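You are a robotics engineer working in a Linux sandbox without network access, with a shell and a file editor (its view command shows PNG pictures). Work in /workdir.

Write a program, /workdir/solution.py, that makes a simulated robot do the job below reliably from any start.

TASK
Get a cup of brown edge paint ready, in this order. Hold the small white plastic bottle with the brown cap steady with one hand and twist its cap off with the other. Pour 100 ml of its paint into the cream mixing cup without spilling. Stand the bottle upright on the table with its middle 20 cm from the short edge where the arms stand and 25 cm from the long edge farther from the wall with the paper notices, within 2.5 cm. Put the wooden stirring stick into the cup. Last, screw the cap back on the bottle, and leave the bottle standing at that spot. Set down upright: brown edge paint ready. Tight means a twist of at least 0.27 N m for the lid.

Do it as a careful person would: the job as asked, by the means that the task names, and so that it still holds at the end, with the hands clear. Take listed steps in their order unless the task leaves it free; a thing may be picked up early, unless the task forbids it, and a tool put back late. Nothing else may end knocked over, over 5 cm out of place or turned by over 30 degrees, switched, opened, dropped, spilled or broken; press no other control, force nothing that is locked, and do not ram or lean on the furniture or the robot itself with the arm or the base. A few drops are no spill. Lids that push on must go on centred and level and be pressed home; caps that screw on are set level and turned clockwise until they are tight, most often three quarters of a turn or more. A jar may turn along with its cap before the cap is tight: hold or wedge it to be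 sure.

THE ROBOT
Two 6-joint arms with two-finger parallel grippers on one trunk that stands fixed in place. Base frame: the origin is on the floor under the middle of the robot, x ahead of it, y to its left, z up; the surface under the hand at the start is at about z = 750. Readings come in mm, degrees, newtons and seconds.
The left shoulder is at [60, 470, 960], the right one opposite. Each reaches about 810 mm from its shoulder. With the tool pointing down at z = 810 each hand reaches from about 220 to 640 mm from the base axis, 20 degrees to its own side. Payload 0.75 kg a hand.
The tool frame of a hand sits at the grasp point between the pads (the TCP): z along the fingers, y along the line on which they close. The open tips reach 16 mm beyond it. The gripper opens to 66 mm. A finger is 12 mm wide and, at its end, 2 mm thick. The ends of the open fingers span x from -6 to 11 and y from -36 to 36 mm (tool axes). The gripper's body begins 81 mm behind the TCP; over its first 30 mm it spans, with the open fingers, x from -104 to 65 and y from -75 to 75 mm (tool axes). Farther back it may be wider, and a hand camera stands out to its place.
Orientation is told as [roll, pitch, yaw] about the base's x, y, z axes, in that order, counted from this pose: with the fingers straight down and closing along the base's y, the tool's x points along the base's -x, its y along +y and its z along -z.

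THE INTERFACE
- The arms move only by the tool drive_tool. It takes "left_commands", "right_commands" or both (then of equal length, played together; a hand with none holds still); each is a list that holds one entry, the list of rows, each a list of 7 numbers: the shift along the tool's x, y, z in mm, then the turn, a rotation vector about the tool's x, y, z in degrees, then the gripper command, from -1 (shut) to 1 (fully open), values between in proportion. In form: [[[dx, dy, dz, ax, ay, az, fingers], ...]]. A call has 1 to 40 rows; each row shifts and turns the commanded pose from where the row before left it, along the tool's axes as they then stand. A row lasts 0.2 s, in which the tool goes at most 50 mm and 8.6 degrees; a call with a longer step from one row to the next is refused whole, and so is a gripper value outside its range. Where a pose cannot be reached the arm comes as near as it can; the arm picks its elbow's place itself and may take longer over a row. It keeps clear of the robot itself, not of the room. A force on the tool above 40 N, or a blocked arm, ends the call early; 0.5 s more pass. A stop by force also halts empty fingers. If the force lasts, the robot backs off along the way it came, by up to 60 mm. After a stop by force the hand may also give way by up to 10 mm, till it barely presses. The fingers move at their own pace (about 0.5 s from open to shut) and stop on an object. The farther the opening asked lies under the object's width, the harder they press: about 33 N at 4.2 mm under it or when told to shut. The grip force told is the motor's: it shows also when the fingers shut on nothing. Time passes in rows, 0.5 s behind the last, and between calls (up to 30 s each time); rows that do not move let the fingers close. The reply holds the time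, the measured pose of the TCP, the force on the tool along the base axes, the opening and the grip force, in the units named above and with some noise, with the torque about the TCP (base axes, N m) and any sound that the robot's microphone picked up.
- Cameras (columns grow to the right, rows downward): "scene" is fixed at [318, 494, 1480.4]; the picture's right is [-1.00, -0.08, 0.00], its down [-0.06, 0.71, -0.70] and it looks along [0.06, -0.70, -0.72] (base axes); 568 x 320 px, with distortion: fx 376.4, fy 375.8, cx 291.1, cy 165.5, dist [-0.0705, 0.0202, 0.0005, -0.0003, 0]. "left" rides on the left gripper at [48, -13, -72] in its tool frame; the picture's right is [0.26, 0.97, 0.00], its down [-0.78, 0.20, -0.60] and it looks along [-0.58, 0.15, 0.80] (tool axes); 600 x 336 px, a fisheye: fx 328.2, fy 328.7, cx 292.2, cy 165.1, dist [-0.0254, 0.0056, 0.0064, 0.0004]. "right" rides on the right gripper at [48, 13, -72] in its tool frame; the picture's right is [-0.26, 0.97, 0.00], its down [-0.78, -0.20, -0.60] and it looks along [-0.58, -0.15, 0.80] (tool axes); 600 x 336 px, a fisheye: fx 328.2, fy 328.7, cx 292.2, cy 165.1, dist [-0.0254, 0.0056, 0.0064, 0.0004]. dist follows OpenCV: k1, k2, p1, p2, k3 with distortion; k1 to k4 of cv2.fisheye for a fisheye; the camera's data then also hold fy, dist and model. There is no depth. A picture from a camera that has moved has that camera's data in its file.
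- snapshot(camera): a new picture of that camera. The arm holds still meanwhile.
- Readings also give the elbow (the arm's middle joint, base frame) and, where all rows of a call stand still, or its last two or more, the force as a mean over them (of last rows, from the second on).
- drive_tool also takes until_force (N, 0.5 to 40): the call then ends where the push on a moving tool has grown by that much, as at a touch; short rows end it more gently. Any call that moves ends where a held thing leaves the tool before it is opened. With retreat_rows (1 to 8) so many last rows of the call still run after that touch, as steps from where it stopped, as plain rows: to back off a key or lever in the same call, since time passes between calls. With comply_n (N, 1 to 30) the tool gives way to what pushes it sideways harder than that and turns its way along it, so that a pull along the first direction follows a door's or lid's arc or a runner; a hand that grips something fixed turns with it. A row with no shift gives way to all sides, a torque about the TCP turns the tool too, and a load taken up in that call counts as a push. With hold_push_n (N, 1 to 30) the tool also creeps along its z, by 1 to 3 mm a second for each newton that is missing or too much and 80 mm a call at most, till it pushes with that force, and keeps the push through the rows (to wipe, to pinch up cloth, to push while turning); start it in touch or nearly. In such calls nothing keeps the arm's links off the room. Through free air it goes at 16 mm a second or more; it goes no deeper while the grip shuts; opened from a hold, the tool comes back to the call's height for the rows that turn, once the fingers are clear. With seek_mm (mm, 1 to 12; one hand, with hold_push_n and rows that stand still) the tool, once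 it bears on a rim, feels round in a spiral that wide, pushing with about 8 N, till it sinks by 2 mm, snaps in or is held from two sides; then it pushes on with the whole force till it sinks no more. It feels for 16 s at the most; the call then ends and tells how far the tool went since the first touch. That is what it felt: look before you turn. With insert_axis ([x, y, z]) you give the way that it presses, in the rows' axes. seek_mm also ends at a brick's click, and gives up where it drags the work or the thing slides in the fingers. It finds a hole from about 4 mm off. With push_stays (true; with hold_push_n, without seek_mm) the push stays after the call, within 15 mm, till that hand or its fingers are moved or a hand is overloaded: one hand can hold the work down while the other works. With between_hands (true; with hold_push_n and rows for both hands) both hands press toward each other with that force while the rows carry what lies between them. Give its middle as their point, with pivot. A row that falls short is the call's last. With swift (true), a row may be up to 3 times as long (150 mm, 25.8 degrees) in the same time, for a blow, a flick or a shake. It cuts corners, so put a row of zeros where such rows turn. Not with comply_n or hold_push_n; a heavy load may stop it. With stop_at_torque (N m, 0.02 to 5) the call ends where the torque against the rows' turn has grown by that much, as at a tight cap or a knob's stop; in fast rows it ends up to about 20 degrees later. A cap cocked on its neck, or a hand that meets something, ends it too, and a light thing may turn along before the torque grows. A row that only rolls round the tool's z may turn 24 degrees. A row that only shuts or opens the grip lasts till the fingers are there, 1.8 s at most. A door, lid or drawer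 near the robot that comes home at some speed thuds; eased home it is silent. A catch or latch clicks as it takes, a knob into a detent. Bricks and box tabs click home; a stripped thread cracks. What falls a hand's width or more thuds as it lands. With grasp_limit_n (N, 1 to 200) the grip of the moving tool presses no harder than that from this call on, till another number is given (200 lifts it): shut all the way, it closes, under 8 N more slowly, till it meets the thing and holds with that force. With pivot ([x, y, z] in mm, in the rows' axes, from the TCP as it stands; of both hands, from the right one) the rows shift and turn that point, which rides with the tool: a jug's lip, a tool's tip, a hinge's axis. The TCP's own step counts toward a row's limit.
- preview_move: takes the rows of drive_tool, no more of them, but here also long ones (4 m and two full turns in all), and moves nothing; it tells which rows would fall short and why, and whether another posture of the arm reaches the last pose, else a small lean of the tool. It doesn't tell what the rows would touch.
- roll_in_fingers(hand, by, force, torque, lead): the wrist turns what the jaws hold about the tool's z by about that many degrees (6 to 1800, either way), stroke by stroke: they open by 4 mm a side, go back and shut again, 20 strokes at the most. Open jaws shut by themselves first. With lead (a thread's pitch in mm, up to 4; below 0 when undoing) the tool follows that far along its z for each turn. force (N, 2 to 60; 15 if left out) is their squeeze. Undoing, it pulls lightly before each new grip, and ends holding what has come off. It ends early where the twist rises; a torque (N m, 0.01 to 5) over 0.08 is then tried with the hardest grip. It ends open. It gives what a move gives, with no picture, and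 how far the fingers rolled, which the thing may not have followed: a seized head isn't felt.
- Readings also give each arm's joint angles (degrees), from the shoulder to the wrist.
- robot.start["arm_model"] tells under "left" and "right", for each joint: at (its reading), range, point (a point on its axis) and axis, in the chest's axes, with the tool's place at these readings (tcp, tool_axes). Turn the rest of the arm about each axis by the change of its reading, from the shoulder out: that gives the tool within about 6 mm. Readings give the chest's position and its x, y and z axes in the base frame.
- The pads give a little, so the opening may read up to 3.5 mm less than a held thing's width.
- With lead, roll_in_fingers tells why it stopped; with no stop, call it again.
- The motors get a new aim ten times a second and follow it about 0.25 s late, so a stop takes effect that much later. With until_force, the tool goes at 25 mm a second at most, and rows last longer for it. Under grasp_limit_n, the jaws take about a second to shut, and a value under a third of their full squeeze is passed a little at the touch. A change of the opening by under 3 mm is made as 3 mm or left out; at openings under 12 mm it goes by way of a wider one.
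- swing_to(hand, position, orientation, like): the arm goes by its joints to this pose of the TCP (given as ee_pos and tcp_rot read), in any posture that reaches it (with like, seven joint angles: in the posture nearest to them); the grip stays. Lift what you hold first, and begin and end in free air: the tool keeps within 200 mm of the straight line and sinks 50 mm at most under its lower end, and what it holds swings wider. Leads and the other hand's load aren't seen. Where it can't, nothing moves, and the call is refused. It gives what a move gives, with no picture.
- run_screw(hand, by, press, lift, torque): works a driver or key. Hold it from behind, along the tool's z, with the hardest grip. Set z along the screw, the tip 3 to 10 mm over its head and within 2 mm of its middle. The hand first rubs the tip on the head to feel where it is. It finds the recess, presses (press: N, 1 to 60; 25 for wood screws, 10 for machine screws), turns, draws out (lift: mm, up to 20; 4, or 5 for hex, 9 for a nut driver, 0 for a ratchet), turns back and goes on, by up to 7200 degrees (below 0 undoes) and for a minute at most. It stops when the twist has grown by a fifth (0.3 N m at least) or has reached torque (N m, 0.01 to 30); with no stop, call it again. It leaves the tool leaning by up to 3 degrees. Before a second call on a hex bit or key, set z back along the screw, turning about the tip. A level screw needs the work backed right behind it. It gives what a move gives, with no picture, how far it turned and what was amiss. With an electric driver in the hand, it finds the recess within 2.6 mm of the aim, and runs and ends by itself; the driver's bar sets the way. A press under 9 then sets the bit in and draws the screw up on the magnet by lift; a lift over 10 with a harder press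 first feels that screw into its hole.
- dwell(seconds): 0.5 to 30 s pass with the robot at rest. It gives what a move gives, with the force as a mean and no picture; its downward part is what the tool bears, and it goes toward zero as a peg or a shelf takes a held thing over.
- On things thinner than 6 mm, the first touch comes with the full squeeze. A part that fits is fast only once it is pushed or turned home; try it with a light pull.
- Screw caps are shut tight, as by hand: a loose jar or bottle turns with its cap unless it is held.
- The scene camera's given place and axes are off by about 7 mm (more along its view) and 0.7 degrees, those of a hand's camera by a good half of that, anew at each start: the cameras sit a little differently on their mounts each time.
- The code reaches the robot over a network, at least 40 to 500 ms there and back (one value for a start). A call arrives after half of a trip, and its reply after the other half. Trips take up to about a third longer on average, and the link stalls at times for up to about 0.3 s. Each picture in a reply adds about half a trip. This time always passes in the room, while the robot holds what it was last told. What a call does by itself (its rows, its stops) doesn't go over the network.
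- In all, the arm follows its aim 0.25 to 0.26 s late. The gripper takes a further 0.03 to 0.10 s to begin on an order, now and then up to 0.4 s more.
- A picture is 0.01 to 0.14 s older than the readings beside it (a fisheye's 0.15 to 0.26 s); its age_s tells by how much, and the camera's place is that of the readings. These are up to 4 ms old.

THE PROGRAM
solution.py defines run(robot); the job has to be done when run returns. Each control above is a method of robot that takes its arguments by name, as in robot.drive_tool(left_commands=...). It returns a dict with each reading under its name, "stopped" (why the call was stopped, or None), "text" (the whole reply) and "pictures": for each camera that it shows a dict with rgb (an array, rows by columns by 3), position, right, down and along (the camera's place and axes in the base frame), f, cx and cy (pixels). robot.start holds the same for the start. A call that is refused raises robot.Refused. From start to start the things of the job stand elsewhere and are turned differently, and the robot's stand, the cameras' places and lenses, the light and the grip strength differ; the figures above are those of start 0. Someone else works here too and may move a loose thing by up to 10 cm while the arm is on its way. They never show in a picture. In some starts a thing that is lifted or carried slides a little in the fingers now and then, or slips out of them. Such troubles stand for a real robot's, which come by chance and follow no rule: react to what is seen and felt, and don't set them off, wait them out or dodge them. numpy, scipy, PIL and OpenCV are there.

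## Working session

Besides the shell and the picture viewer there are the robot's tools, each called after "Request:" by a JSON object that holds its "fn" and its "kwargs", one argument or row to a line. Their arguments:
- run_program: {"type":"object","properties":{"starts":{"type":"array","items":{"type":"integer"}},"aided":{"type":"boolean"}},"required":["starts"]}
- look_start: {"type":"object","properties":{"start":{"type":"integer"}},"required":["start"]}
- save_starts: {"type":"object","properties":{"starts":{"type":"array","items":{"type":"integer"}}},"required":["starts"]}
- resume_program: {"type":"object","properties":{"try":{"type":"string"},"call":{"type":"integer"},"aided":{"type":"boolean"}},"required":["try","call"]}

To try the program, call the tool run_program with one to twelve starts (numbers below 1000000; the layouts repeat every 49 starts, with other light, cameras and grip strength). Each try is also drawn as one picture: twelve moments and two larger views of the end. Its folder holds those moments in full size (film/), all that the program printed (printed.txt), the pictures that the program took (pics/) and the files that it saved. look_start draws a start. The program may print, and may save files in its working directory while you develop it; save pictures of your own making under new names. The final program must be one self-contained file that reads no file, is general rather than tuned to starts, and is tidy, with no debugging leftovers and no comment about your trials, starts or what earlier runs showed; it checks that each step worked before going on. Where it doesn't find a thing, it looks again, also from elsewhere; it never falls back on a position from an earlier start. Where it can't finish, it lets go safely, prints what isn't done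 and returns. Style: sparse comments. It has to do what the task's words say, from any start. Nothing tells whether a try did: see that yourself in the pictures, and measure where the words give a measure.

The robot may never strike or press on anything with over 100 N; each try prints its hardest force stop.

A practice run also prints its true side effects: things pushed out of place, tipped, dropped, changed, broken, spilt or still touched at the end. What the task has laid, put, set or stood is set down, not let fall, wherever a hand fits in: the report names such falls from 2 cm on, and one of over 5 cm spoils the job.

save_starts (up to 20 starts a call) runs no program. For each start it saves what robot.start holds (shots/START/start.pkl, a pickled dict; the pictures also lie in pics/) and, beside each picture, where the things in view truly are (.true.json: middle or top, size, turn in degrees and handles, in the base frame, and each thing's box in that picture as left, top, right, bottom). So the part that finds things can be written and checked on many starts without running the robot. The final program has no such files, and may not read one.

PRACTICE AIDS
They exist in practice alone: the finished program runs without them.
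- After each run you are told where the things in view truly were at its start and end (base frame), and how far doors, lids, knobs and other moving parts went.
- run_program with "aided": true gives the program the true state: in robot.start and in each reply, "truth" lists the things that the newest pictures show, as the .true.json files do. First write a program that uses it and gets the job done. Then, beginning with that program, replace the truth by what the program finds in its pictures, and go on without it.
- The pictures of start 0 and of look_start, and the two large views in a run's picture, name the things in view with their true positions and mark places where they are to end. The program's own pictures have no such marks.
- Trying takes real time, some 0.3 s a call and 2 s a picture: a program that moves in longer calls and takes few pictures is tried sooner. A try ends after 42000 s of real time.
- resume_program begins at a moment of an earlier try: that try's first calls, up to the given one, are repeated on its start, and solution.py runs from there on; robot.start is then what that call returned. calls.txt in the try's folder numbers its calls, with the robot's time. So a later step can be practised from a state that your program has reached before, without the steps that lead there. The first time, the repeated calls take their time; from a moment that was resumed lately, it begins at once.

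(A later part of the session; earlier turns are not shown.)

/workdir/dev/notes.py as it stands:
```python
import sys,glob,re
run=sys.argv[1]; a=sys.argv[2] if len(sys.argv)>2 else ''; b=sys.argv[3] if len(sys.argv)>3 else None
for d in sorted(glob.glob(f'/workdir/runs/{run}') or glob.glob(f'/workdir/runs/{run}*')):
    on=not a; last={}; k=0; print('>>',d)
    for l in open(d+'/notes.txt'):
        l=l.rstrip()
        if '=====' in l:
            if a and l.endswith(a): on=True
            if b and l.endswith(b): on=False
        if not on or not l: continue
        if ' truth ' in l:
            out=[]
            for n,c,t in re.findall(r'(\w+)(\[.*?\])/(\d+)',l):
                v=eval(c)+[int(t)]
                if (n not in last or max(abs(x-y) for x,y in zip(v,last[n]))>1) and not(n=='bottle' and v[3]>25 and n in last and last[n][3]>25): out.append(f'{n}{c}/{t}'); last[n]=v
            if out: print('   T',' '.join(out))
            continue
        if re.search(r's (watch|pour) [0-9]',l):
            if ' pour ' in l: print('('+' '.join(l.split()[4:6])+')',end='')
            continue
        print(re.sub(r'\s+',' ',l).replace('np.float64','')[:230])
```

Request:
{"fn": "run_program", "kwargs": {
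  "starts": [1041,2042,3058,4007,5019,6073,7011,8029,9056,10036],
  "aided": true
}}

```text
start 1041: the program ran to its end; ended at 349 s after 225 calls; force stops 0; side effects: brown bottle/cap is still touched; picture: runs/030_start1041/film.png
truly, at the start (base frame, mm): brown paint bottle middle [419.0, -143.0, 824.0], turned 48.0 degrees; mixing cup middle [398.0, 4.0, 795.0], turned 11.0 degrees; steel table top [830.0, -220.0, 750.0], turned -90.0 degrees; stirring stick middle [249.0, -85.0, 752.0], turned -73.0 degrees; lid middle [419.0, -143.0, 893.0], turned 48.0 degrees; leather tab middle [246.0, -286.0, 751.0], turned -66.0 degrees; leather tab middle [270.0, -297.0, 751.0], turned -68.0 degrees; leather tab middle [339.0, -273.0, 751.0], turned -40.0 degrees; leather tab middle [347.0, -286.0, 753.0], turned -79.0 degrees; leather tab middle [224.0, -293.0, 751.0], turned -88.0 degrees; leather tab middle [370.0, -275.0, 752.0], turned 75.0 degrees; leather tab middle [382.0, -270.0, 754.0], turned 33.0 degrees; leather tab middle [378.0, -317.0, 761.0], turned 74.0 degrees; pink paint box flap middle [264.0, -452.0, 807.0], turned to -0.0 degrees (shut 0.0, open 115.0); leather tab middle [365.0, -298.0, 751.0], turned -96.0 degrees; leather tab middle [362.0, -342.0, 761.0], turned -64.0 degrees
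truly, at the end (base frame, mm): brown paint bottle middle [412.0, -101.0, 824.0], turned 56.0 degrees; mixing cup middle [437.0, 31.0, 795.0], turned 24.0 degrees; steel table top [830.0, -220.0, 750.0], turned -90.0 degrees; stirring stick middle [254.0, -84.0, 752.0], turned -73.0 degrees; lid middle [219.0, -515.0, 1002.0], turned 109.0 degrees; leather tab middle [246.0, -286.0, 751.0], turned -66.0 degrees; leather tab middle [224.0, -293.0, 751.0], turned -88.0 degrees; leather tab middle [270.0, -297.0, 751.0], turned -68.0 degrees; leather tab middle [339.0, -273.0, 751.0], turned -40.0 degrees; leather tab middle [399.0, -224.0, 751.0], turned -45.0 degrees; leather tab middle [347.0, -286.0, 753.0], turned -79.0 degrees; pink paint box flap middle [264.0, -452.0, 807.0], turned to -0.0 degrees (shut 0.0, open 115.0); pink box roller middle [258.0, -524.0, 794.0], turned to 0.0 degrees (shut 0.0, open 360.0); leather tab middle [370.0, -275.0, 752.0], turned 75.0 degrees; leather tab middle [382.0, -270.0, 754.0], turned 33.0 degrees; edge paint box middle [260.0, -494.0, 788.0], turned -95.0 degrees
truly, parts that move: pink paint box flap turns from 0 (shut) to 115 (open) degrees: -0 at the start, -0 to -0 on the way, -0 at the end; pink box roller turns from 0 (shut) to 360 (open) degrees: 0 at the start, 0 to 0 on the way, 0 at the end
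survey 0; make_room 27; hold_bottle 51; uncap 71; pour 105; stand_bottle 171; take_stick 186; FAILED Stuck('the left hand cannot reach [280. -88. 781.]')

start 2042: the program ran to its end; ended at 646 s after 385 calls; force stops 0; side effects: none; picture: runs/030_start2042/film.png
truly, at the start (base frame, mm): brown paint bottle middle [351.0, -265.0, 824.0], turned -45.0 degrees; mixing cup middle [449.0, -18.0, 795.0], turned 76.0 degrees; steel table top [880.0, -270.0, 750.0], turned -90.0 degrees; stirring stick middle [350.0, -152.0, 752.0], turned 120.0 degrees; lid middle [351.0, -265.0, 893.0], turned -45.0 degrees; leather tab middle [296.0, -336.0, 751.0], turned -66.0 degrees; leather tab middle [320.0, -347.0, 751.0], turned -68.0 degrees; leather tab middle [274.0, -343.0, 751.0], turned -88.0 degrees; pink paint box flap middle [314.0, -502.0, 807.0], turned to -0.0 degrees (shut 0.0, open 115.0); leather tab middle [389.0, -322.0, 751.0], turned -40.0 degrees; leather tab middle [397.0, -336.0, 753.0], turned -79.0 degrees; leather tab middle [428.0, -367.0, 761.0], turned 74.0 degrees; leather tab middle [420.0, -325.0, 752.0], turned 75.0 degrees; leather tab middle [391.0, -394.0, 758.0], turned 54.0 degrees; leather tab middle [412.0, -392.0, 761.0], turned -64.0 degrees; leather tab middle [432.0, -320.0, 754.0], turned 33.0 degrees
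truly, at the end (base frame, mm): brown paint bottle middle [453.0, -138.0, 824.0], turned 4.0 degrees; mixing cup middle [483.0, 0.0, 795.0], turned 76.0 degrees; stirring stick middle [496.0, 10.0, 819.0], turned 37.0 degrees; pink paint box flap middle [314.0, -502.0, 807.0], turned to -0.0 degrees (shut 0.0, open 115.0); edge paint box middle [310.0, -544.0, 788.0], turned -95.0 degrees; leather tab middle [290.0, -418.0, 751.0], turned -58.0 degrees; pink box roller middle [308.0, -574.0, 794.0], turned to 0.0 degrees (shut 0.0, open 360.0); leather tab middle [274.0, -343.0, 751.0], turned -88.0 degrees; leather tab middle [296.0, -336.0, 751.0], turned -66.0 degrees; leather tab middle [371.0, -425.0, 760.0], turned -30.0 degrees; leather tab middle [320.0, -347.0, 751.0], turned -68.0 degrees; round bamboo stand middle [324.0, -548.0, 759.0], turned -90.0 degrees; leather tab middle [369.0, -446.0, 754.0], turned -45.0 degrees; leather tab middle [382.0, -426.0, 758.0], turned 3.0 degrees; leather tab middle [373.0, -432.0, 753.0], turned -13.0 degrees; leather tab middle [375.0, -468.0, 755.0], turned -63.0 degrees
truly, parts that move: pink paint box flap turns from 0 (shut) to 115 (open) degrees: -0 at the start, -0 to -0 on the way, -0 at the end; pink box roller turns from 0 (shut) to 360 (open) degrees: 0 at the start, 0 to 0 on the way, 0 at the end
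survey 0; make_room 80; hold_bottle 109; uncap 159; pour 191; stand_bottle 267; take_stick 279; dip_stick 304; -> True; regrip 323; screw_cap 349; [262 0.47] leave 374; FAILED Stuck('the left hand was stopped: a pose was out of reach')

start 3058: the program ran to its end; ended at 464 s after 337 calls; force stops 0; side effects: none; picture: runs/030_start3058/film.png
truly, at the start (base frame, mm): brown paint bottle middle [565.0, -102.0, 824.0], turned -149.0 degrees; mixing cup middle [570.0, 101.0, 795.0], turned 57.0 degrees; steel table top [880.0, -170.0, 750.0], turned -90.0 degrees; stirring stick middle [299.0, -2.0, 752.0], turned 38.0 degrees; lid middle [565.0, -102.0, 893.0], turned -149.0 degrees; leather tab middle [296.0, -236.0, 751.0], turned -66.0 degrees; leather tab middle [274.0, -243.0, 751.0], turned -88.0 degrees; leather tab middle [320.0, -247.0, 751.0], turned -68.0 degrees; leather tab middle [389.0, -222.0, 751.0], turned -40.0 degrees; leather tab middle [397.0, -236.0, 753.0], turned -79.0 degrees; leather tab middle [420.0, -225.0, 752.0], turned 75.0 degrees; leather tab middle [432.0, -220.0, 754.0], turned 33.0 degrees; leather tab middle [391.0, -294.0, 758.0], turned 54.0 degrees; leather tab middle [415.0, -248.0, 751.0], turned -96.0 degrees; leather tab middle [428.0, -267.0, 761.0], turned 74.0 degrees; pink paint box flap middle [314.0, -402.0, 807.0], turned to -0.0 degrees (shut 0.0, open 115.0)
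truly, at the end (base frame, mm): brown paint bottle middle [456.0, -41.0, 824.0], turned -147.0 degrees; mixing cup middle [570.0, 101.0, 795.0], turned 57.0 degrees; steel table top [880.0, -170.0, 750.0], turned -90.0 degrees; stirring stick middle [586.0, 106.0, 819.0], turned 18.0 degrees; pink paint box flap middle [314.0, -402.0, 807.0], turned to -0.0 degrees (shut 0.0, open 115.0); pink box roller middle [308.0, -474.0, 794.0], turned to 0.0 degrees (shut 0.0, open 360.0); edge paint box middle [310.0, -444.0, 788.0], turned -95.0 degrees; round bamboo stand middle [324.0, -448.0, 759.0], turned -90.0 degrees; leather tab middle [290.0, -318.0, 751.0], turned -58.0 degrees; leather tab middle [375.0, -368.0, 755.0], turned -63.0 degrees; leather tab middle [369.0, -346.0, 754.0], turned -45.0 degrees; leather tab middle [394.0, -386.0, 755.0], turned -35.0 degrees; leather tab middle [371.0, -325.0, 760.0], turned -30.0 degrees; leather tab middle [389.0, -373.0, 752.0], turned 10.0 degrees; leather tab middle [410.0, -394.0, 761.0], turned 11.0 degrees; leather tab middle [384.0, -356.0, 752.0], turned 20.0 degrees
truly, parts that move: pink paint box flap turns from 0 (shut) to 115 (open) degrees: -0 at the start, -0 to -0 on the way, -0 at the end; pink box roller turns from 0 (shut) to 360 (open) degrees: 0 at the start, 0 to 0 on the way, 0 at the end
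survey 0; make_room 26; hold_bottle 26; uncap 88; pour 128; stand_bottle 205; take_stick 218; dip_stick 245; -> True; regrip 260; screw_cap 289; [261 0.47] leave 321; done 337 464.0 []

start 4007: the program ran to its end; ended at 446 s after 280 calls; force stops 0; side effects: none; picture: runs/030_start4007/film.png
truly, at the start (base frame, mm): brown paint bottle middle [515.0, -70.0, 824.0], turned -135.0 degrees; mixing cup middle [617.0, 123.0, 795.0], turned 155.0 degrees; steel table top [830.0, -170.0, 750.0], turned -90.0 degrees; stirring stick middle [324.0, 109.0, 752.0], turned -73.0 degrees; lid middle [515.0, -70.0, 893.0], turned -135.0 degrees; leather tab middle [339.0, -222.0, 751.0], turned -40.0 degrees; leather tab middle [347.0, -236.0, 753.0], turned -79.0 degrees; leather tab middle [382.0, -220.0, 754.0], turned 33.0 degrees; leather tab middle [399.0, -174.0, 751.0], turned -45.0 degrees; leather tab middle [370.0, -225.0, 752.0], turned 75.0 degrees; leather tab middle [419.0, -208.0, 758.0], turned 1.0 degrees; leather tab middle [409.0, -227.0, 757.0], turned 5.0 degrees; leather tab middle [416.0, -218.0, 756.0], turned -33.0 degrees; leather tab middle [378.0, -267.0, 761.0], turned 74.0 degrees; leather tab middle [365.0, -248.0, 751.0], turned -96.0 degrees; leather tab middle [270.0, -247.0, 751.0], turned -68.0 degrees
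truly, at the end (base frame, mm): brown paint bottle middle [408.0, -38.0, 824.0], turned -151.0 degrees; mixing cup middle [617.0, 123.0, 795.0], turned 155.0 degrees; steel table top [830.0, -170.0, 750.0], turned -90.0 degrees; stirring stick middle [634.0, 126.0, 820.0], turned -177.0 degrees; pink paint box flap middle [264.0, -402.0, 807.0], turned to -0.0 degrees (shut 0.0, open 115.0); pink box roller middle [258.0, -474.0, 794.0], turned to 0.0 degrees (shut 0.0, open 360.0); edge paint box middle [260.0, -444.0, 788.0], turned -95.0 degrees; round bamboo stand middle [274.0, -448.0, 759.0], turned -90.0 degrees; leather tab middle [325.0, -368.0, 755.0], turned -63.0 degrees; leather tab middle [344.0, -386.0, 755.0], turned -35.0 degrees; leather tab middle [360.0, -394.0, 761.0], turned 11.0 degrees; leather tab middle [240.0, -318.0, 751.0], turned -58.0 degrees; leather tab middle [319.0, -346.0, 754.0], turned -45.0 degrees; leather tab middle [339.0, -373.0, 752.0], turned 10.0 degrees; leather tab middle [334.0, -356.0, 752.0], turned 20.0 degrees; leather tab middle [343.0, -349.0, 759.0], turned -43.0 degrees
truly, parts that move: pink paint box flap turns from 0 (shut) to 115 (open) degrees: -0 at the start, -0 to -0 on the way, -0 at the end; pink box roller turns from 0 (shut) to 360 (open) degrees: 0 at the start, 0 to 0 on the way, 0 at the end
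survey 0; make_room 26; hold_bottle 26; uncap 59; pour 97; stand_bottle 171; take_stick 183; dip_stick 206; -> True; regrip 220; screw_cap 239; [260 0.46] leave 270; done 280 445.9 []

start 5019: the program ran to its end; ended at 490 s after 302 calls; force stops 0; side effects: none; picture: runs/030_start5019/film.png
truly, at the start (base frame, mm): brown paint bottle middle [305.0, -244.0, 824.0], turned -84.0 degrees; mixing cup middle [568.0, -48.0, 795.0], turned -126.0 degrees; steel table top [830.0, -270.0, 750.0], turned -90.0 degrees; stirring stick middle [369.0, -68.0, 752.0], turned -165.0 degrees; lid middle [305.0, -244.0, 893.0], turned -84.0 degrees; leather tab middle [378.0, -367.0, 761.0], turned 74.0 degrees; leather tab middle [347.0, -336.0, 753.0], turned -79.0 degrees; pink paint box flap middle [264.0, -502.0, 807.0], turned to -0.0 degrees (shut 0.0, open 115.0); leather tab middle [339.0, -322.0, 751.0], turned -40.0 degrees; leather tab middle [362.0, -392.0, 761.0], turned -64.0 degrees; leather tab middle [382.0, -320.0, 754.0], turned 33.0 degrees; leather tab middle [370.0, -325.0, 752.0], turned 75.0 degrees; leather tab middle [385.0, -390.0, 763.0], turned 6.0 degrees; leather tab middle [341.0, -394.0, 758.0], turned 54.0 degrees; leather tab middle [388.0, -375.0, 759.0], turned -56.0 degrees; leather tab middle [409.0, -327.0, 757.0], turned 5.0 degrees
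truly, at the end (base frame, mm): brown paint bottle middle [410.0, -138.0, 824.0], turned -67.0 degrees; mixing cup middle [568.0, -48.0, 795.0], turned -126.0 degrees; steel table top [830.0, -270.0, 750.0], turned -90.0 degrees; stirring stick middle [575.0, -33.0, 819.0], turned 66.0 degrees; pink paint box flap middle [264.0, -502.0, 807.0], turned to -0.0 degrees (shut 0.0, open 115.0); edge paint box middle [260.0, -544.0, 788.0], turned -95.0 degrees; pink box roller middle [258.0, -574.0, 794.0], turned to 0.0 degrees (shut 0.0, open 360.0); leather tab middle [240.0, -418.0, 751.0], turned -58.0 degrees; leather tab middle [321.0, -425.0, 760.0], turned -30.0 degrees; leather tab middle [319.0, -446.0, 754.0], turned -45.0 degrees; leather tab middle [332.0, -426.0, 758.0], turned 3.0 degrees; leather tab middle [325.0, -468.0, 755.0], turned -63.0 degrees; leather tab middle [323.0, -432.0, 753.0], turned -13.0 degrees; round bamboo stand middle [274.0, -548.0, 759.0], turned -90.0 degrees; leather tab middle [343.0, -449.0, 759.0], turned -43.0 degrees; leather tab middle [224.0, -343.0, 751.0], turned -88.0 degrees
truly, parts that move: pink paint box flap turns from 0 (shut) to 115 (open) degrees: -0 at the start, -0 to -0 on the way, -0 at the end; pink box roller turns from 0 (shut) to 360 (open) degrees: 0 at the start, 0 to 0 on the way, 0 at the end
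survey 0; make_room 59; hold_bottle 59; uncap 81; pour 102; stand_bottle 173; take_stick 188; dip_stick 226; -> True; regrip 240; screw_cap 259; [291 0.43] leave 292; done 302 490.4 []

start 6073: the program ran to its end; ended at 451 s after 291 calls; force stops 0; side effects: none; picture: runs/030_start6073/film.png
truly, at the start (base frame, mm): brown paint bottle middle [559.0, 11.0, 824.0], turned -105.0 degrees; mixing cup middle [637.0, 190.0, 795.0], turned 15.0 degrees; steel table top [955.0, 148.0, 750.0], turned -45.0 degrees; stirring stick middle [384.0, -103.0, 752.0], turned -22.0 degrees; lid middle [559.0, 11.0, 893.0], turned -105.0 degrees; leather tab middle [653.0, -159.0, 751.0], turned 0.0 degrees; leather tab middle [589.0, -311.0, 751.0], turned -21.0 degrees; leather tab middle [578.0, -332.0, 751.0], turned -43.0 degrees; leather tab middle [644.0, -236.0, 751.0], turned 5.0 degrees
truly, at the end (base frame, mm): brown paint bottle middle [564.0, -60.0, 824.0], turned -115.0 degrees; mixing cup middle [637.0, 190.0, 795.0], turned 15.0 degrees; steel table top [955.0, 148.0, 750.0], turned -45.0 degrees; stirring stick middle [632.0, 207.0, 820.0], turned -83.0 degrees; leather tab middle [578.0, -332.0, 751.0], turned -43.0 degrees
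survey 0; make_room 26; hold_bottle 26; uncap 58; pour 95; stand_bottle 166; take_stick 176; dip_stick 198; -> True; regrip 212; screw_cap 248; [260 0.46] leave 272; done 291 450.7 []

start 7011: the program ran to its end; ended at 439 s after 271 calls; force stops 0; side effects: waste cup was pushed out of place; picture: runs/030_start7011/film.png
truly, at the start (base frame, mm): brown paint bottle middle [343.0, -45.0, 824.0], turned 39.0 degrees; mixing cup middle [402.0, 68.0, 795.0], turned -98.0 degrees; steel table top [830.0, -170.0, 750.0], turned -90.0 degrees; stirring stick middle [286.0, 100.0, 752.0], turned 19.0 degrees; lid middle [343.0, -45.0, 893.0], turned 39.0 degrees; leather tab middle [339.0, -222.0, 751.0], turned -40.0 degrees; leather tab middle [347.0, -236.0, 753.0], turned -79.0 degrees; leather tab middle [399.0, -174.0, 751.0], turned -45.0 degrees; leather tab middle [382.0, -220.0, 754.0], turned 33.0 degrees; leather tab middle [370.0, -225.0, 752.0], turned 75.0 degrees; leather tab middle [419.0, -208.0, 758.0], turned 1.0 degrees; leather tab middle [409.0, -227.0, 757.0], turned 5.0 degrees; leather tab middle [416.0, -218.0, 756.0], turned -33.0 degrees; leather tab middle [270.0, -247.0, 751.0], turned -68.0 degrees; leather tab middle [378.0, -267.0, 761.0], turned 74.0 degrees; leather tab middle [365.0, -248.0, 751.0], turned -96.0 degrees
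truly, at the end (base frame, mm): brown paint bottle middle [397.0, -42.0, 824.0], turned 61.0 degrees; mixing cup middle [430.0, 97.0, 795.0], turned -137.0 degrees; stirring stick middle [414.0, 94.0, 819.0], turned -172.0 degrees; pink paint box flap middle [264.0, -402.0, 807.0], turned to -0.0 degrees (shut 0.0, open 115.0); pink box roller middle [258.0, -474.0, 794.0], turned to 0.0 degrees (shut 0.0, open 360.0); edge paint box middle [260.0, -444.0, 788.0], turned -95.0 degrees; round bamboo stand middle [274.0, -448.0, 759.0], turned -90.0 degrees; leather tab middle [325.0, -368.0, 755.0], turned -63.0 degrees; leather tab middle [240.0, -318.0, 751.0], turned -58.0 degrees; leather tab middle [344.0, -386.0, 755.0], turned -35.0 degrees; leather tab middle [360.0, -394.0, 761.0], turned 11.0 degrees; leather tab middle [319.0, -346.0, 754.0], turned -45.0 degrees; leather tab middle [339.0, -373.0, 752.0], turned 10.0 degrees; leather tab middle [321.0, -325.0, 760.0], turned -30.0 degrees; leather tab middle [334.0, -356.0, 752.0], turned 20.0 degrees; leather tab middle [343.0, -349.0, 759.0], turned -43.0 degrees
truly, parts that move: pink paint box flap turns from 0 (shut) to 115 (open) degrees: -0 at the start, -0 to -0 on the way, -0 at the end; pink box roller turns from 0 (shut) to 360 (open) degrees: 0 at the start, 0 to 0 on the way, 0 at the end
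survey 0; make_room 26; hold_bottle 48; uncap 65; pour 87; stand_bottle 161; take_stick 176; dip_stick 191; -> True; regrip 205; screw_cap 225; [265 0.43] leave 262; done 271 438.6 []

start 8029: the program ran to its end; ended at 466 s after 321 calls; force stops 0; side effects: none; picture: runs/030_start8029/film.png
truly, at the start (base frame, mm): brown paint bottle middle [424.0, -77.0, 824.0], turned -68.0 degrees; mixing cup middle [532.0, 85.0, 795.0], turned 70.0 degrees; steel table top [830.0, -220.0, 750.0], turned -90.0 degrees; stirring stick middle [338.0, 111.0, 752.0], turned -164.0 degrees; lid middle [424.0, -77.0, 893.0], turned -68.0 degrees; leather tab middle [399.0, -224.0, 751.0], turned -45.0 degrees; leather tab middle [339.0, -272.0, 751.0], turned -40.0 degrees; leather tab middle [246.0, -286.0, 751.0], turned -66.0 degrees; leather tab middle [382.0, -270.0, 754.0], turned 33.0 degrees; leather tab middle [347.0, -286.0, 753.0], turned -79.0 degrees; leather tab middle [370.0, -275.0, 752.0], turned 75.0 degrees; leather tab middle [270.0, -297.0, 751.0], turned -68.0 degrees; leather tab middle [224.0, -293.0, 751.0], turned -88.0 degrees; leather tab middle [419.0, -258.0, 758.0], turned 1.0 degrees; leather tab middle [416.0, -268.0, 756.0], turned -33.0 degrees; leather tab middle [409.0, -277.0, 757.0], turned 5.0 degrees
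truly, at the end (base frame, mm): brown paint bottle middle [411.0, -102.0, 824.0], turned -71.0 degrees; mixing cup middle [532.0, 85.0, 795.0], turned 70.0 degrees; steel table top [830.0, -220.0, 750.0], turned -90.0 degrees; stirring stick middle [528.0, 101.0, 819.0], turned 101.0 degrees; pink paint box flap middle [264.0, -452.0, 807.0], turned to -0.0 degrees (shut 0.0, open 115.0); pink box roller middle [258.0, -524.0, 794.0], turned to 0.0 degrees (shut 0.0, open 360.0); edge paint box middle [260.0, -494.0, 788.0], turned -95.0 degrees; round bamboo stand middle [274.0, -498.0, 759.0], turned -90.0 degrees; leather tab middle [240.0, -368.0, 751.0], turned -58.0 degrees; leather tab middle [325.0, -418.0, 755.0], turned -63.0 degrees; leather tab middle [319.0, -396.0, 754.0], turned -45.0 degrees; leather tab middle [321.0, -375.0, 760.0], turned -30.0 degrees; leather tab middle [344.0, -436.0, 755.0], turned -35.0 degrees; leather tab middle [343.0, -399.0, 759.0], turned -43.0 degrees; leather tab middle [339.0, -423.0, 752.0], turned 10.0 degrees; leather tab middle [332.0, -376.0, 758.0], turned 3.0 degrees
truly, parts that move: pink paint box flap turns from 0 (shut) to 115 (open) degrees: -0 at the start, -0 to -0 on the way, -0 at the end; pink box roller turns from 0 (shut) to 360 (open) degrees: 0 at the start, 0 to 0 on the way, 0 at the end
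survey 0; make_room 26; hold_bottle 26; uncap 59; pour 103; stand_bottle 188; take_stick 203; dip_stick 226; -> True; regrip 245; screw_cap 273; [261 0.51] leave 302; done 321 466.0 []

start 9056: the program ran to its end; ended at 460 s after 289 calls; force stops 0; side effects: none; picture: runs/030_start9056/film.png
truly, at the start (base frame, mm): brown paint bottle middle [467.0, 7.0, 824.0], turned 131.0 degrees; mixing cup middle [584.0, 129.0, 795.0], turned -101.0 degrees; steel table top [880.0, -170.0, 750.0], turned -90.0 degrees; stirring stick middle [327.0, 40.0, 752.0], turned -153.0 degrees; lid middle [467.0, 7.0, 893.0], turned 131.0 degrees; leather tab middle [389.0, -222.0, 751.0], turned -40.0 degrees; leather tab middle [449.0, -174.0, 751.0], turned -45.0 degrees; leather tab middle [296.0, -236.0, 751.0], turned -66.0 degrees; leather tab middle [397.0, -236.0, 753.0], turned -79.0 degrees; leather tab middle [420.0, -225.0, 752.0], turned 75.0 degrees; leather tab middle [432.0, -220.0, 754.0], turned 33.0 degrees; leather tab middle [320.0, -247.0, 751.0], turned -68.0 degrees; leather tab middle [274.0, -243.0, 751.0], turned -88.0 degrees; leather tab middle [469.0, -208.0, 758.0], turned 1.0 degrees; leather tab middle [466.0, -218.0, 756.0], turned -33.0 degrees; leather tab middle [459.0, -227.0, 757.0], turned 5.0 degrees
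truly, at the end (base frame, mm): brown paint bottle middle [452.0, -39.0, 824.0], turned 112.0 degrees; mixing cup middle [584.0, 129.0, 795.0], turned -101.0 degrees; stirring stick middle [592.0, 144.0, 820.0], turned 60.0 degrees; pink paint box flap middle [314.0, -402.0, 807.0], turned to -0.0 degrees (shut 0.0, open 115.0); pink box roller middle [308.0, -474.0, 794.0], turned to 0.0 degrees (shut 0.0, open 360.0); edge paint box middle [310.0, -444.0, 788.0], turned -95.0 degrees; round bamboo stand middle [324.0, -448.0, 759.0], turned -90.0 degrees; leather tab middle [290.0, -318.0, 751.0], turned -58.0 degrees; leather tab middle [375.0, -368.0, 755.0], turned -63.0 degrees; leather tab middle [369.0, -346.0, 754.0], turned -45.0 degrees; leather tab middle [394.0, -386.0, 755.0], turned -35.0 degrees; leather tab middle [389.0, -373.0, 752.0], turned 10.0 degrees; leather tab middle [371.0, -325.0, 760.0], turned -30.0 degrees; leather tab middle [410.0, -394.0, 761.0], turned 11.0 degrees; leather tab middle [384.0, -356.0, 752.0], turned 20.0 degrees; leather tab middle [393.0, -349.0, 759.0], turned -43.0 degrees
truly, parts that move: pink paint box flap turns from 0 (shut) to 115 (open) degrees: -0 at the start, -0 to -0 on the way, -0 at the end; pink box roller turns from 0 (shut) to 360 (open) degrees: 0 at the start, 0 to 0 on the way, 0 at the end
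survey 0; make_room 30; hold_bottle 30; uncap 58; pour 95; stand_bottle 165; take_stick 177; dip_stick 193; -> True; regrip 207; screw_cap 244; [261 0.43] leave 272; done 289 459.4 []

start 10036: the program ran to its end; ended at 423 s after 310 calls; force stops 0; side effects: none; picture: runs/030_start10036/film.png
truly, at the start (base frame, mm): brown paint bottle middle [467.0, 7.0, 824.0], turned 131.0 degrees; mixing cup middle [584.0, 129.0, 795.0], turned -101.0 degrees; steel table top [880.0, -170.0, 750.0], turned -90.0 degrees; stirring stick middle [327.0, 40.0, 752.0], turned -153.0 degrees; lid middle [467.0, 7.0, 893.0], turned 131.0 degrees; leather tab middle [389.0, -222.0, 751.0], turned -40.0 degrees; leather tab middle [449.0, -174.0, 751.0], turned -45.0 degrees; leather tab middle [397.0, -236.0, 753.0], turned -79.0 degrees; leather tab middle [296.0, -236.0, 751.0], turned -66.0 degrees; leather tab middle [432.0, -220.0, 754.0], turned 33.0 degrees; leather tab middle [420.0, -225.0, 752.0], turned 75.0 degrees; leather tab middle [320.0, -247.0, 751.0], turned -68.0 degrees; leather tab middle [469.0, -208.0, 758.0], turned 1.0 degrees; leather tab middle [274.0, -243.0, 751.0], turned -88.0 degrees; leather tab middle [466.0, -218.0, 756.0], turned -33.0 degrees; leather tab middle [459.0, -227.0, 757.0], turned 5.0 degrees
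truly, at the end (base frame, mm): brown paint bottle middle [451.0, -38.0, 824.0], turned 119.0 degrees; mixing cup middle [584.0, 129.0, 795.0], turned -101.0 degrees; steel table top [880.0, -170.0, 750.0], turned -90.0 degrees; stirring stick middle [586.0, 147.0, 820.0], turned 70.0 degrees; pink paint box flap middle [314.0, -402.0, 807.0], turned to -0.0 degrees (shut 0.0, open 115.0); pink box roller middle [308.0, -474.0, 794.0], turned to 0.0 degrees (shut 0.0, open 360.0); edge paint box middle [310.0, -444.0, 788.0], turned -95.0 degrees; round bamboo stand middle [324.0, -448.0, 759.0], turned -90.0 degrees; leather tab middle [290.0, -318.0, 751.0], turned -58.0 degrees; leather tab middle [375.0, -368.0, 755.0], turned -63.0 degrees; leather tab middle [369.0, -346.0, 754.0], turned -45.0 degrees; leather tab middle [394.0, -386.0, 755.0], turned -35.0 degrees; leather tab middle [389.0, -373.0, 752.0], turned 10.0 degrees; leather tab middle [371.0, -325.0, 760.0], turned -30.0 degrees; leather tab middle [410.0, -394.0, 761.0], turned 11.0 degrees; leather tab middle [384.0, -356.0, 752.0], turned 20.0 degrees
truly, parts that move: pink paint box flap turns from 0 (shut) to 115 (open) degrees: -0 at the start, -0 to -0 on the way, -0 at the end; pink box roller turns from 0 (shut) to 360 (open) degrees: 0 at the start, 0 to 0 on the way, 0 at the end
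survey 0; make_room 26; hold_bottle 26; uncap 55; pour 83; stand_bottle 158; take_stick 169; dip_stick 211; -> True; regrip 232; screw_cap 264; [258 0.46] leave 294; done 310 422.9 []
```

```bash
cd /workdir/dev; python jumps.py 030 | cut -c1-330; for s in 7011 1041 2042; do python notes.py 030_start$s make_room hold_bottle | grep -v " learn .*True" | cut -c1-150; done
```

```text
030_start10036 stick@173-180 [ 30. -53.   0.]
030_start1041 cup@40-45 [39. 19.  0.]; lid@106-110 right[-5. -4. -3.]; bottle@110-112 left[ 6. -2.  4.]; lid@170-173 right[ 3. -3.  7.]
030_start2042 cup@98-103 [36. 20.  0.]; bottle@123-126 [-37.  48.  14.]; bottle@126-132 [  1.  -2. -14.]; lid@192-195 right[-12.   1.  -1.]; bottle@197-200 left[-5. -2. -1.]; bottle@266-269 left[7. 6. 1.]; bottle@269-273 left[-2. -5.  5.]; stick@305-307 left[ 9. -2.  3.]; lid@349-352 right[13. -4. -0.]; lid@366-374 right[-11.   
030_start3058 bottle@54-61 [-109.   -8.   15.]; bottle@61-67 [  3.  -2. -15.]; lid@204-207 right[ 3. -8.  5.]; stick@246-248 left[-0.  4.  7.]; lid@287-292 right[-0.  9.  5.]; lid@313-321 right[-4. -5. -1.]
030_start4007 bottle@170-173 left[4. 4. 0.]; stick@207-209 left[ 4. -6.  6.]; lid@262-270 right[-6.  4.  0.]
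030_start5019 lid@172-175 right[-3. -8.  0.]; stick@189-204 [-9. 38.  0.]; stick@227-229 left[ 4. -3.  4.]; lid@259-261 right[3. 5. 3.]; lid@279-292 right[-7.  3. -0.]
030_start6073 lid@96-100 right[-5. -1.  1.]; bottle@165-168 left[5. 3. 0.]; lid@165-168 right[ 1. -7.  3.]; stick@199-201 left[9. 1. 5.]; lid@246-250 right[ 7.  6. -2.]; lid@264-272 right[-12.  -3.   0.]
030_start7011 cup@37-42 [40. 20.  0.]; cup@42-47 [-9.  8. -3.]; lid@160-163 right[-1. -4.  4.]; lid@225-228 right[-0.  7.  3.]; lid@248-262 right[-1. -6.  1.]
030_start8029 lid@104-108 right[2. 4. 4.]; stick@227-229 left[ 2. -5. -4.]; lid@273-275 right[-1. -6. -2.]; lid@294-302 right[1. 7. 1.]
030_start9056 bottle@127-129 left[-7. -2. -1.]; bottle@164-168 left[3. 4. 1.]; stick@194-196 left[ 5. -3. -2.]
>> /workdir/runs/030_start7011
#26 68s ===== make_room
   T bottle[343, -45, 824]/0 cup[402, 68, 795]/0 stick[286, 100, 752]/0
#27 68s cup shift left 81 [400.94 70.48 840. ] [36.37 21. 0. ]
   T lid[343, -45, 893]/0
   T cup[397, 69, 798]/5
#39 92s down 15 [ -0. -1.2 -13.7] [ 4. -4. 8.]
#40 94s down 18 [ 1.1 -1. -13.7] [-1. 2. 10.]
   T cup[437, 89, 798]/6
   T cup[428, 97, 795]/0
>> /workdir/runs/030_start1041
#27 85s ===== make_room
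   T bottle[419, -143, 824]/0 cup[398, 4, 795]/0 stick[249, -85, 752]/0
#28 85s cup shift left 87 [394.56 4.98 840. ] [36.37 21. 0. ]
   T lid[419, -143, 893]/0
   T cup[398, 9, 798]/6
#42 109s down 15 [ 1.5 -0.1 -11.7] [ 3. -5. 6.]
#43 110s down 18 [ 1.4 -2.8 -11.8] [-6. 10. 6.]
   T cup[437, 28, 798]/7
   T cup[436, 30, 795]/0
>> /workdir/runs/030_start2042
#80 219s ===== make_room
   T bottle[351, -265, 824]/0 cup[449, -18, 795]/0 stick[350, -152, 752]/0 lid[351, -265, 893]/0
#81 219s cup shift left 94 [440.57 -18.41 840. ] [36.37 21. 0. ]
   T cup[448, -17, 798]/5
#100 251s down 15 [ 0. -1.5 -12.2] [ 7. -6. 10.]
#101 252s down 18 [ 0.8 -1.2 -12.3] [-6. 5. 8.]
   T cup[484, 3, 798]/6
   T cup[483, 0, 795]/0
```

```bash
cd /workdir/dev; for s in 2042 5019; do python notes.py 030_start$s survey make_room | grep -E "False|survey|>>|T " | cut -c1-150; done;  python notes.py 030_start1041 take_stick | grep -v " learn .*True" | cut -c1-150 | tail -14; python notes.py 030_start2042 leave | grep -v " learn .*True" | cut -c1-150 | head -24;  python notes.py 030_start8029 | grep -E "survey|corner|spot|dq [0-9]" | cut -c1-150
```

```text
>> /workdir/runs/030_start2042
#0 0s ===== survey
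   T bottle[351, -265, 824]/0 cup[449, -18, 795]/0 stick[350, -152, 752]/0 lid[351, -265, 893]/0
#5 9s learn left bottle False [ -2.8 104.9 -3.4 0.7 -0.5] 35.5
#7 16s learn left bottle False [-12.9 -79.6 -5.7 -2. 1.4] 53.9
#26 70s survey [ 343.82 -264.2 898. ] [441.77 -17.56 840. ] [244.65 107.79 -0.1 ] [ 444.2 -142.57 898. ] 2
#31 79s learn left bottle False [ -4. 107.4 -1.1 0.6 -0.5] 38.7
#33 86s learn left bottle False [-12.4 -83.5 -8.5 -2.5 1.4] 65.9
#53 141s survey [ 342.11 -263.04 898. ] [439.19 -17.16 840. ] [241.37 110.9 -0.6 ] [ 438.76 -141.16 898. ] 2
#58 148s learn left bottle False [ -3.6 110.1 -1.5 0.3 -0.1] 36.9
#60 156s learn left bottle False [-12.7 -83.4 -7.3 -2. 1.3] 52.6
#73 194s learn right bottle False [ 2. 2. -1. 3.8 -2.5] 28.4
#80 219s survey [ 342.77 -263.88 898. ] [440.57 -18.41 840. ] [243.55 107.53 -0.01] [ 443.5 -142.51 898. ] 3
>> /workdir/runs/030_start5019
#0 0s ===== survey
   T bottle[305, -244, 824]/0 cup[568, -48, 795]/0 stick[369, -68, 752]/0 lid[305, -244, 893]/0
#9 18s learn left bottle False [ -86. -114.9 -1.5 -3.4 -2.1] 646.6
#20 50s learn right bottle False [ 82.6 114.5 -1. 0.8 0.8] 265.0
#29 84s survey [ 300.77 -241.68 898. ] [559.69 -43. 840. ] [195.99 112.46 0.39] [ 397.69 -136.17 898. ] 2
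#59 165s survey [ 298.8 -241.93 898. ] [559.25 -45.1 840. ] [195.33 111.55 0.48] [ 397.41 -136.77 898. ] 0
#224 348s down 13 [ 1. -3.6 -8.6] [-7. 16. 4.]
#225 349s Traceback (most recent call last):
 File "solution.py", line 1864, in run
 r=getattr(job,step)()
 File "solution.py", line 1638, in take_stick
 self.rake()
 ~~~~~~~~~^^
 File "solution.py", line 1618, in rake
 self.check(arm, arm.go(arm.p - draw - 1.5 * UP, speed=4, free=False))
 ~~~~~~^^^^^^^^^^^^^^^^^^^^^^^^^^^^^^^^^^^^^^^^^^^^^^
 File "solution.py", line 269, in go
 raise Stuck(f"the {self.name} hand cannot reach {np.round(p)}")
<run_path>.Stuck: the left hand cannot reach [280. -88. 781.]
#225 349s cpu 22.17
>> /workdir/runs/030_start2042
#374 620s ===== leave
   T bottle[453, -138, 824]/0 cup[483, 0, 795]/0 stick[496, 10, 819]/58 lid[453, -138, 894]/0
#382 632s sight left [ 445.1 -138.4 898.87] [ 2.03 -0.48] 0.7 tool [-60.05 9.58 71.57] dq [-0.5 0.2 -0.1 1.9 2.5 -0.6]
#383 638s FELL SHORT _rot: [6.3, 0.6, -79.9]
right_ft_force: [5.3, 2.0, 1.8]
right_torque: [-0.09, 0.19, 0.02]
right_grip_width: 66.0
right_gripper_force: 0.2
right_joint angles: [9.0, -41.5, 0.0, 135.3, 0.7, 79.9, 88.8]
right_elbow: [-92.1, -494.1, 1224.0]
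left joints allow a turn about the tool's z of: [100.0, -310.0]
chest position: [-0.0, -0.0, 960.1]
chest axes: [[1.0, 0.0, 0.0], [0.0, 1.0, 0.0], [0.0, 0.0, 1.0]]
#384 643s FELL SHORT _rot: [6.4, 0.6, -79.9]
right_ft_force: [4.9, 1.7, 1.3]
right_torque: [-0.11, 0.15, -0.05]
right_grip_width: 66.0
right_gripper_force: 0.1
right_joint angles: [9.0, -41.5, 0.0, 135.3, 0.8, 79.9, 88.8]
right_elbow: [-92.1, -494.1, 1224.0]
left joints allow a turn about the tool's z of: [90.0, -330.0]
chest position: [-0.0, -0.0, 960.1]
chest axes: [[1.0, 0.0, 0.0], [0.0, 1.0, 0.0], [0.0, 0.0, 1.0]]
#0 0s ===== survey
#11 27s dq 4 [ 0.1 -0.1 0.3 -2.4 -1.1 0.2] [0.7 0.2 0.4 0.1 0.1 0.5]
#13 36s corner [198.74 156.91 -0.51 -0.34] 40 40
#15 39s corner [198.91 156.52 -0.74 -0.21] 35 36
#24 72s dq 4 [ 0.7 0.1 0.2 -2.9 0.6 3.4] [0.2 0.4 0.5 0.2 0.2 0.5]
#26 76s survey [421.71 -81.7 898. ] [529.53 80. 840. ] [200.04 156.28 -0.31] [398.69 -94.8 898. ] 0
#203 286s spot [399.61 -94.83 898. ] [ 414.47 -111.44 898.54]
#321 466s off spot [ 7.6 -9. -1.33]
```

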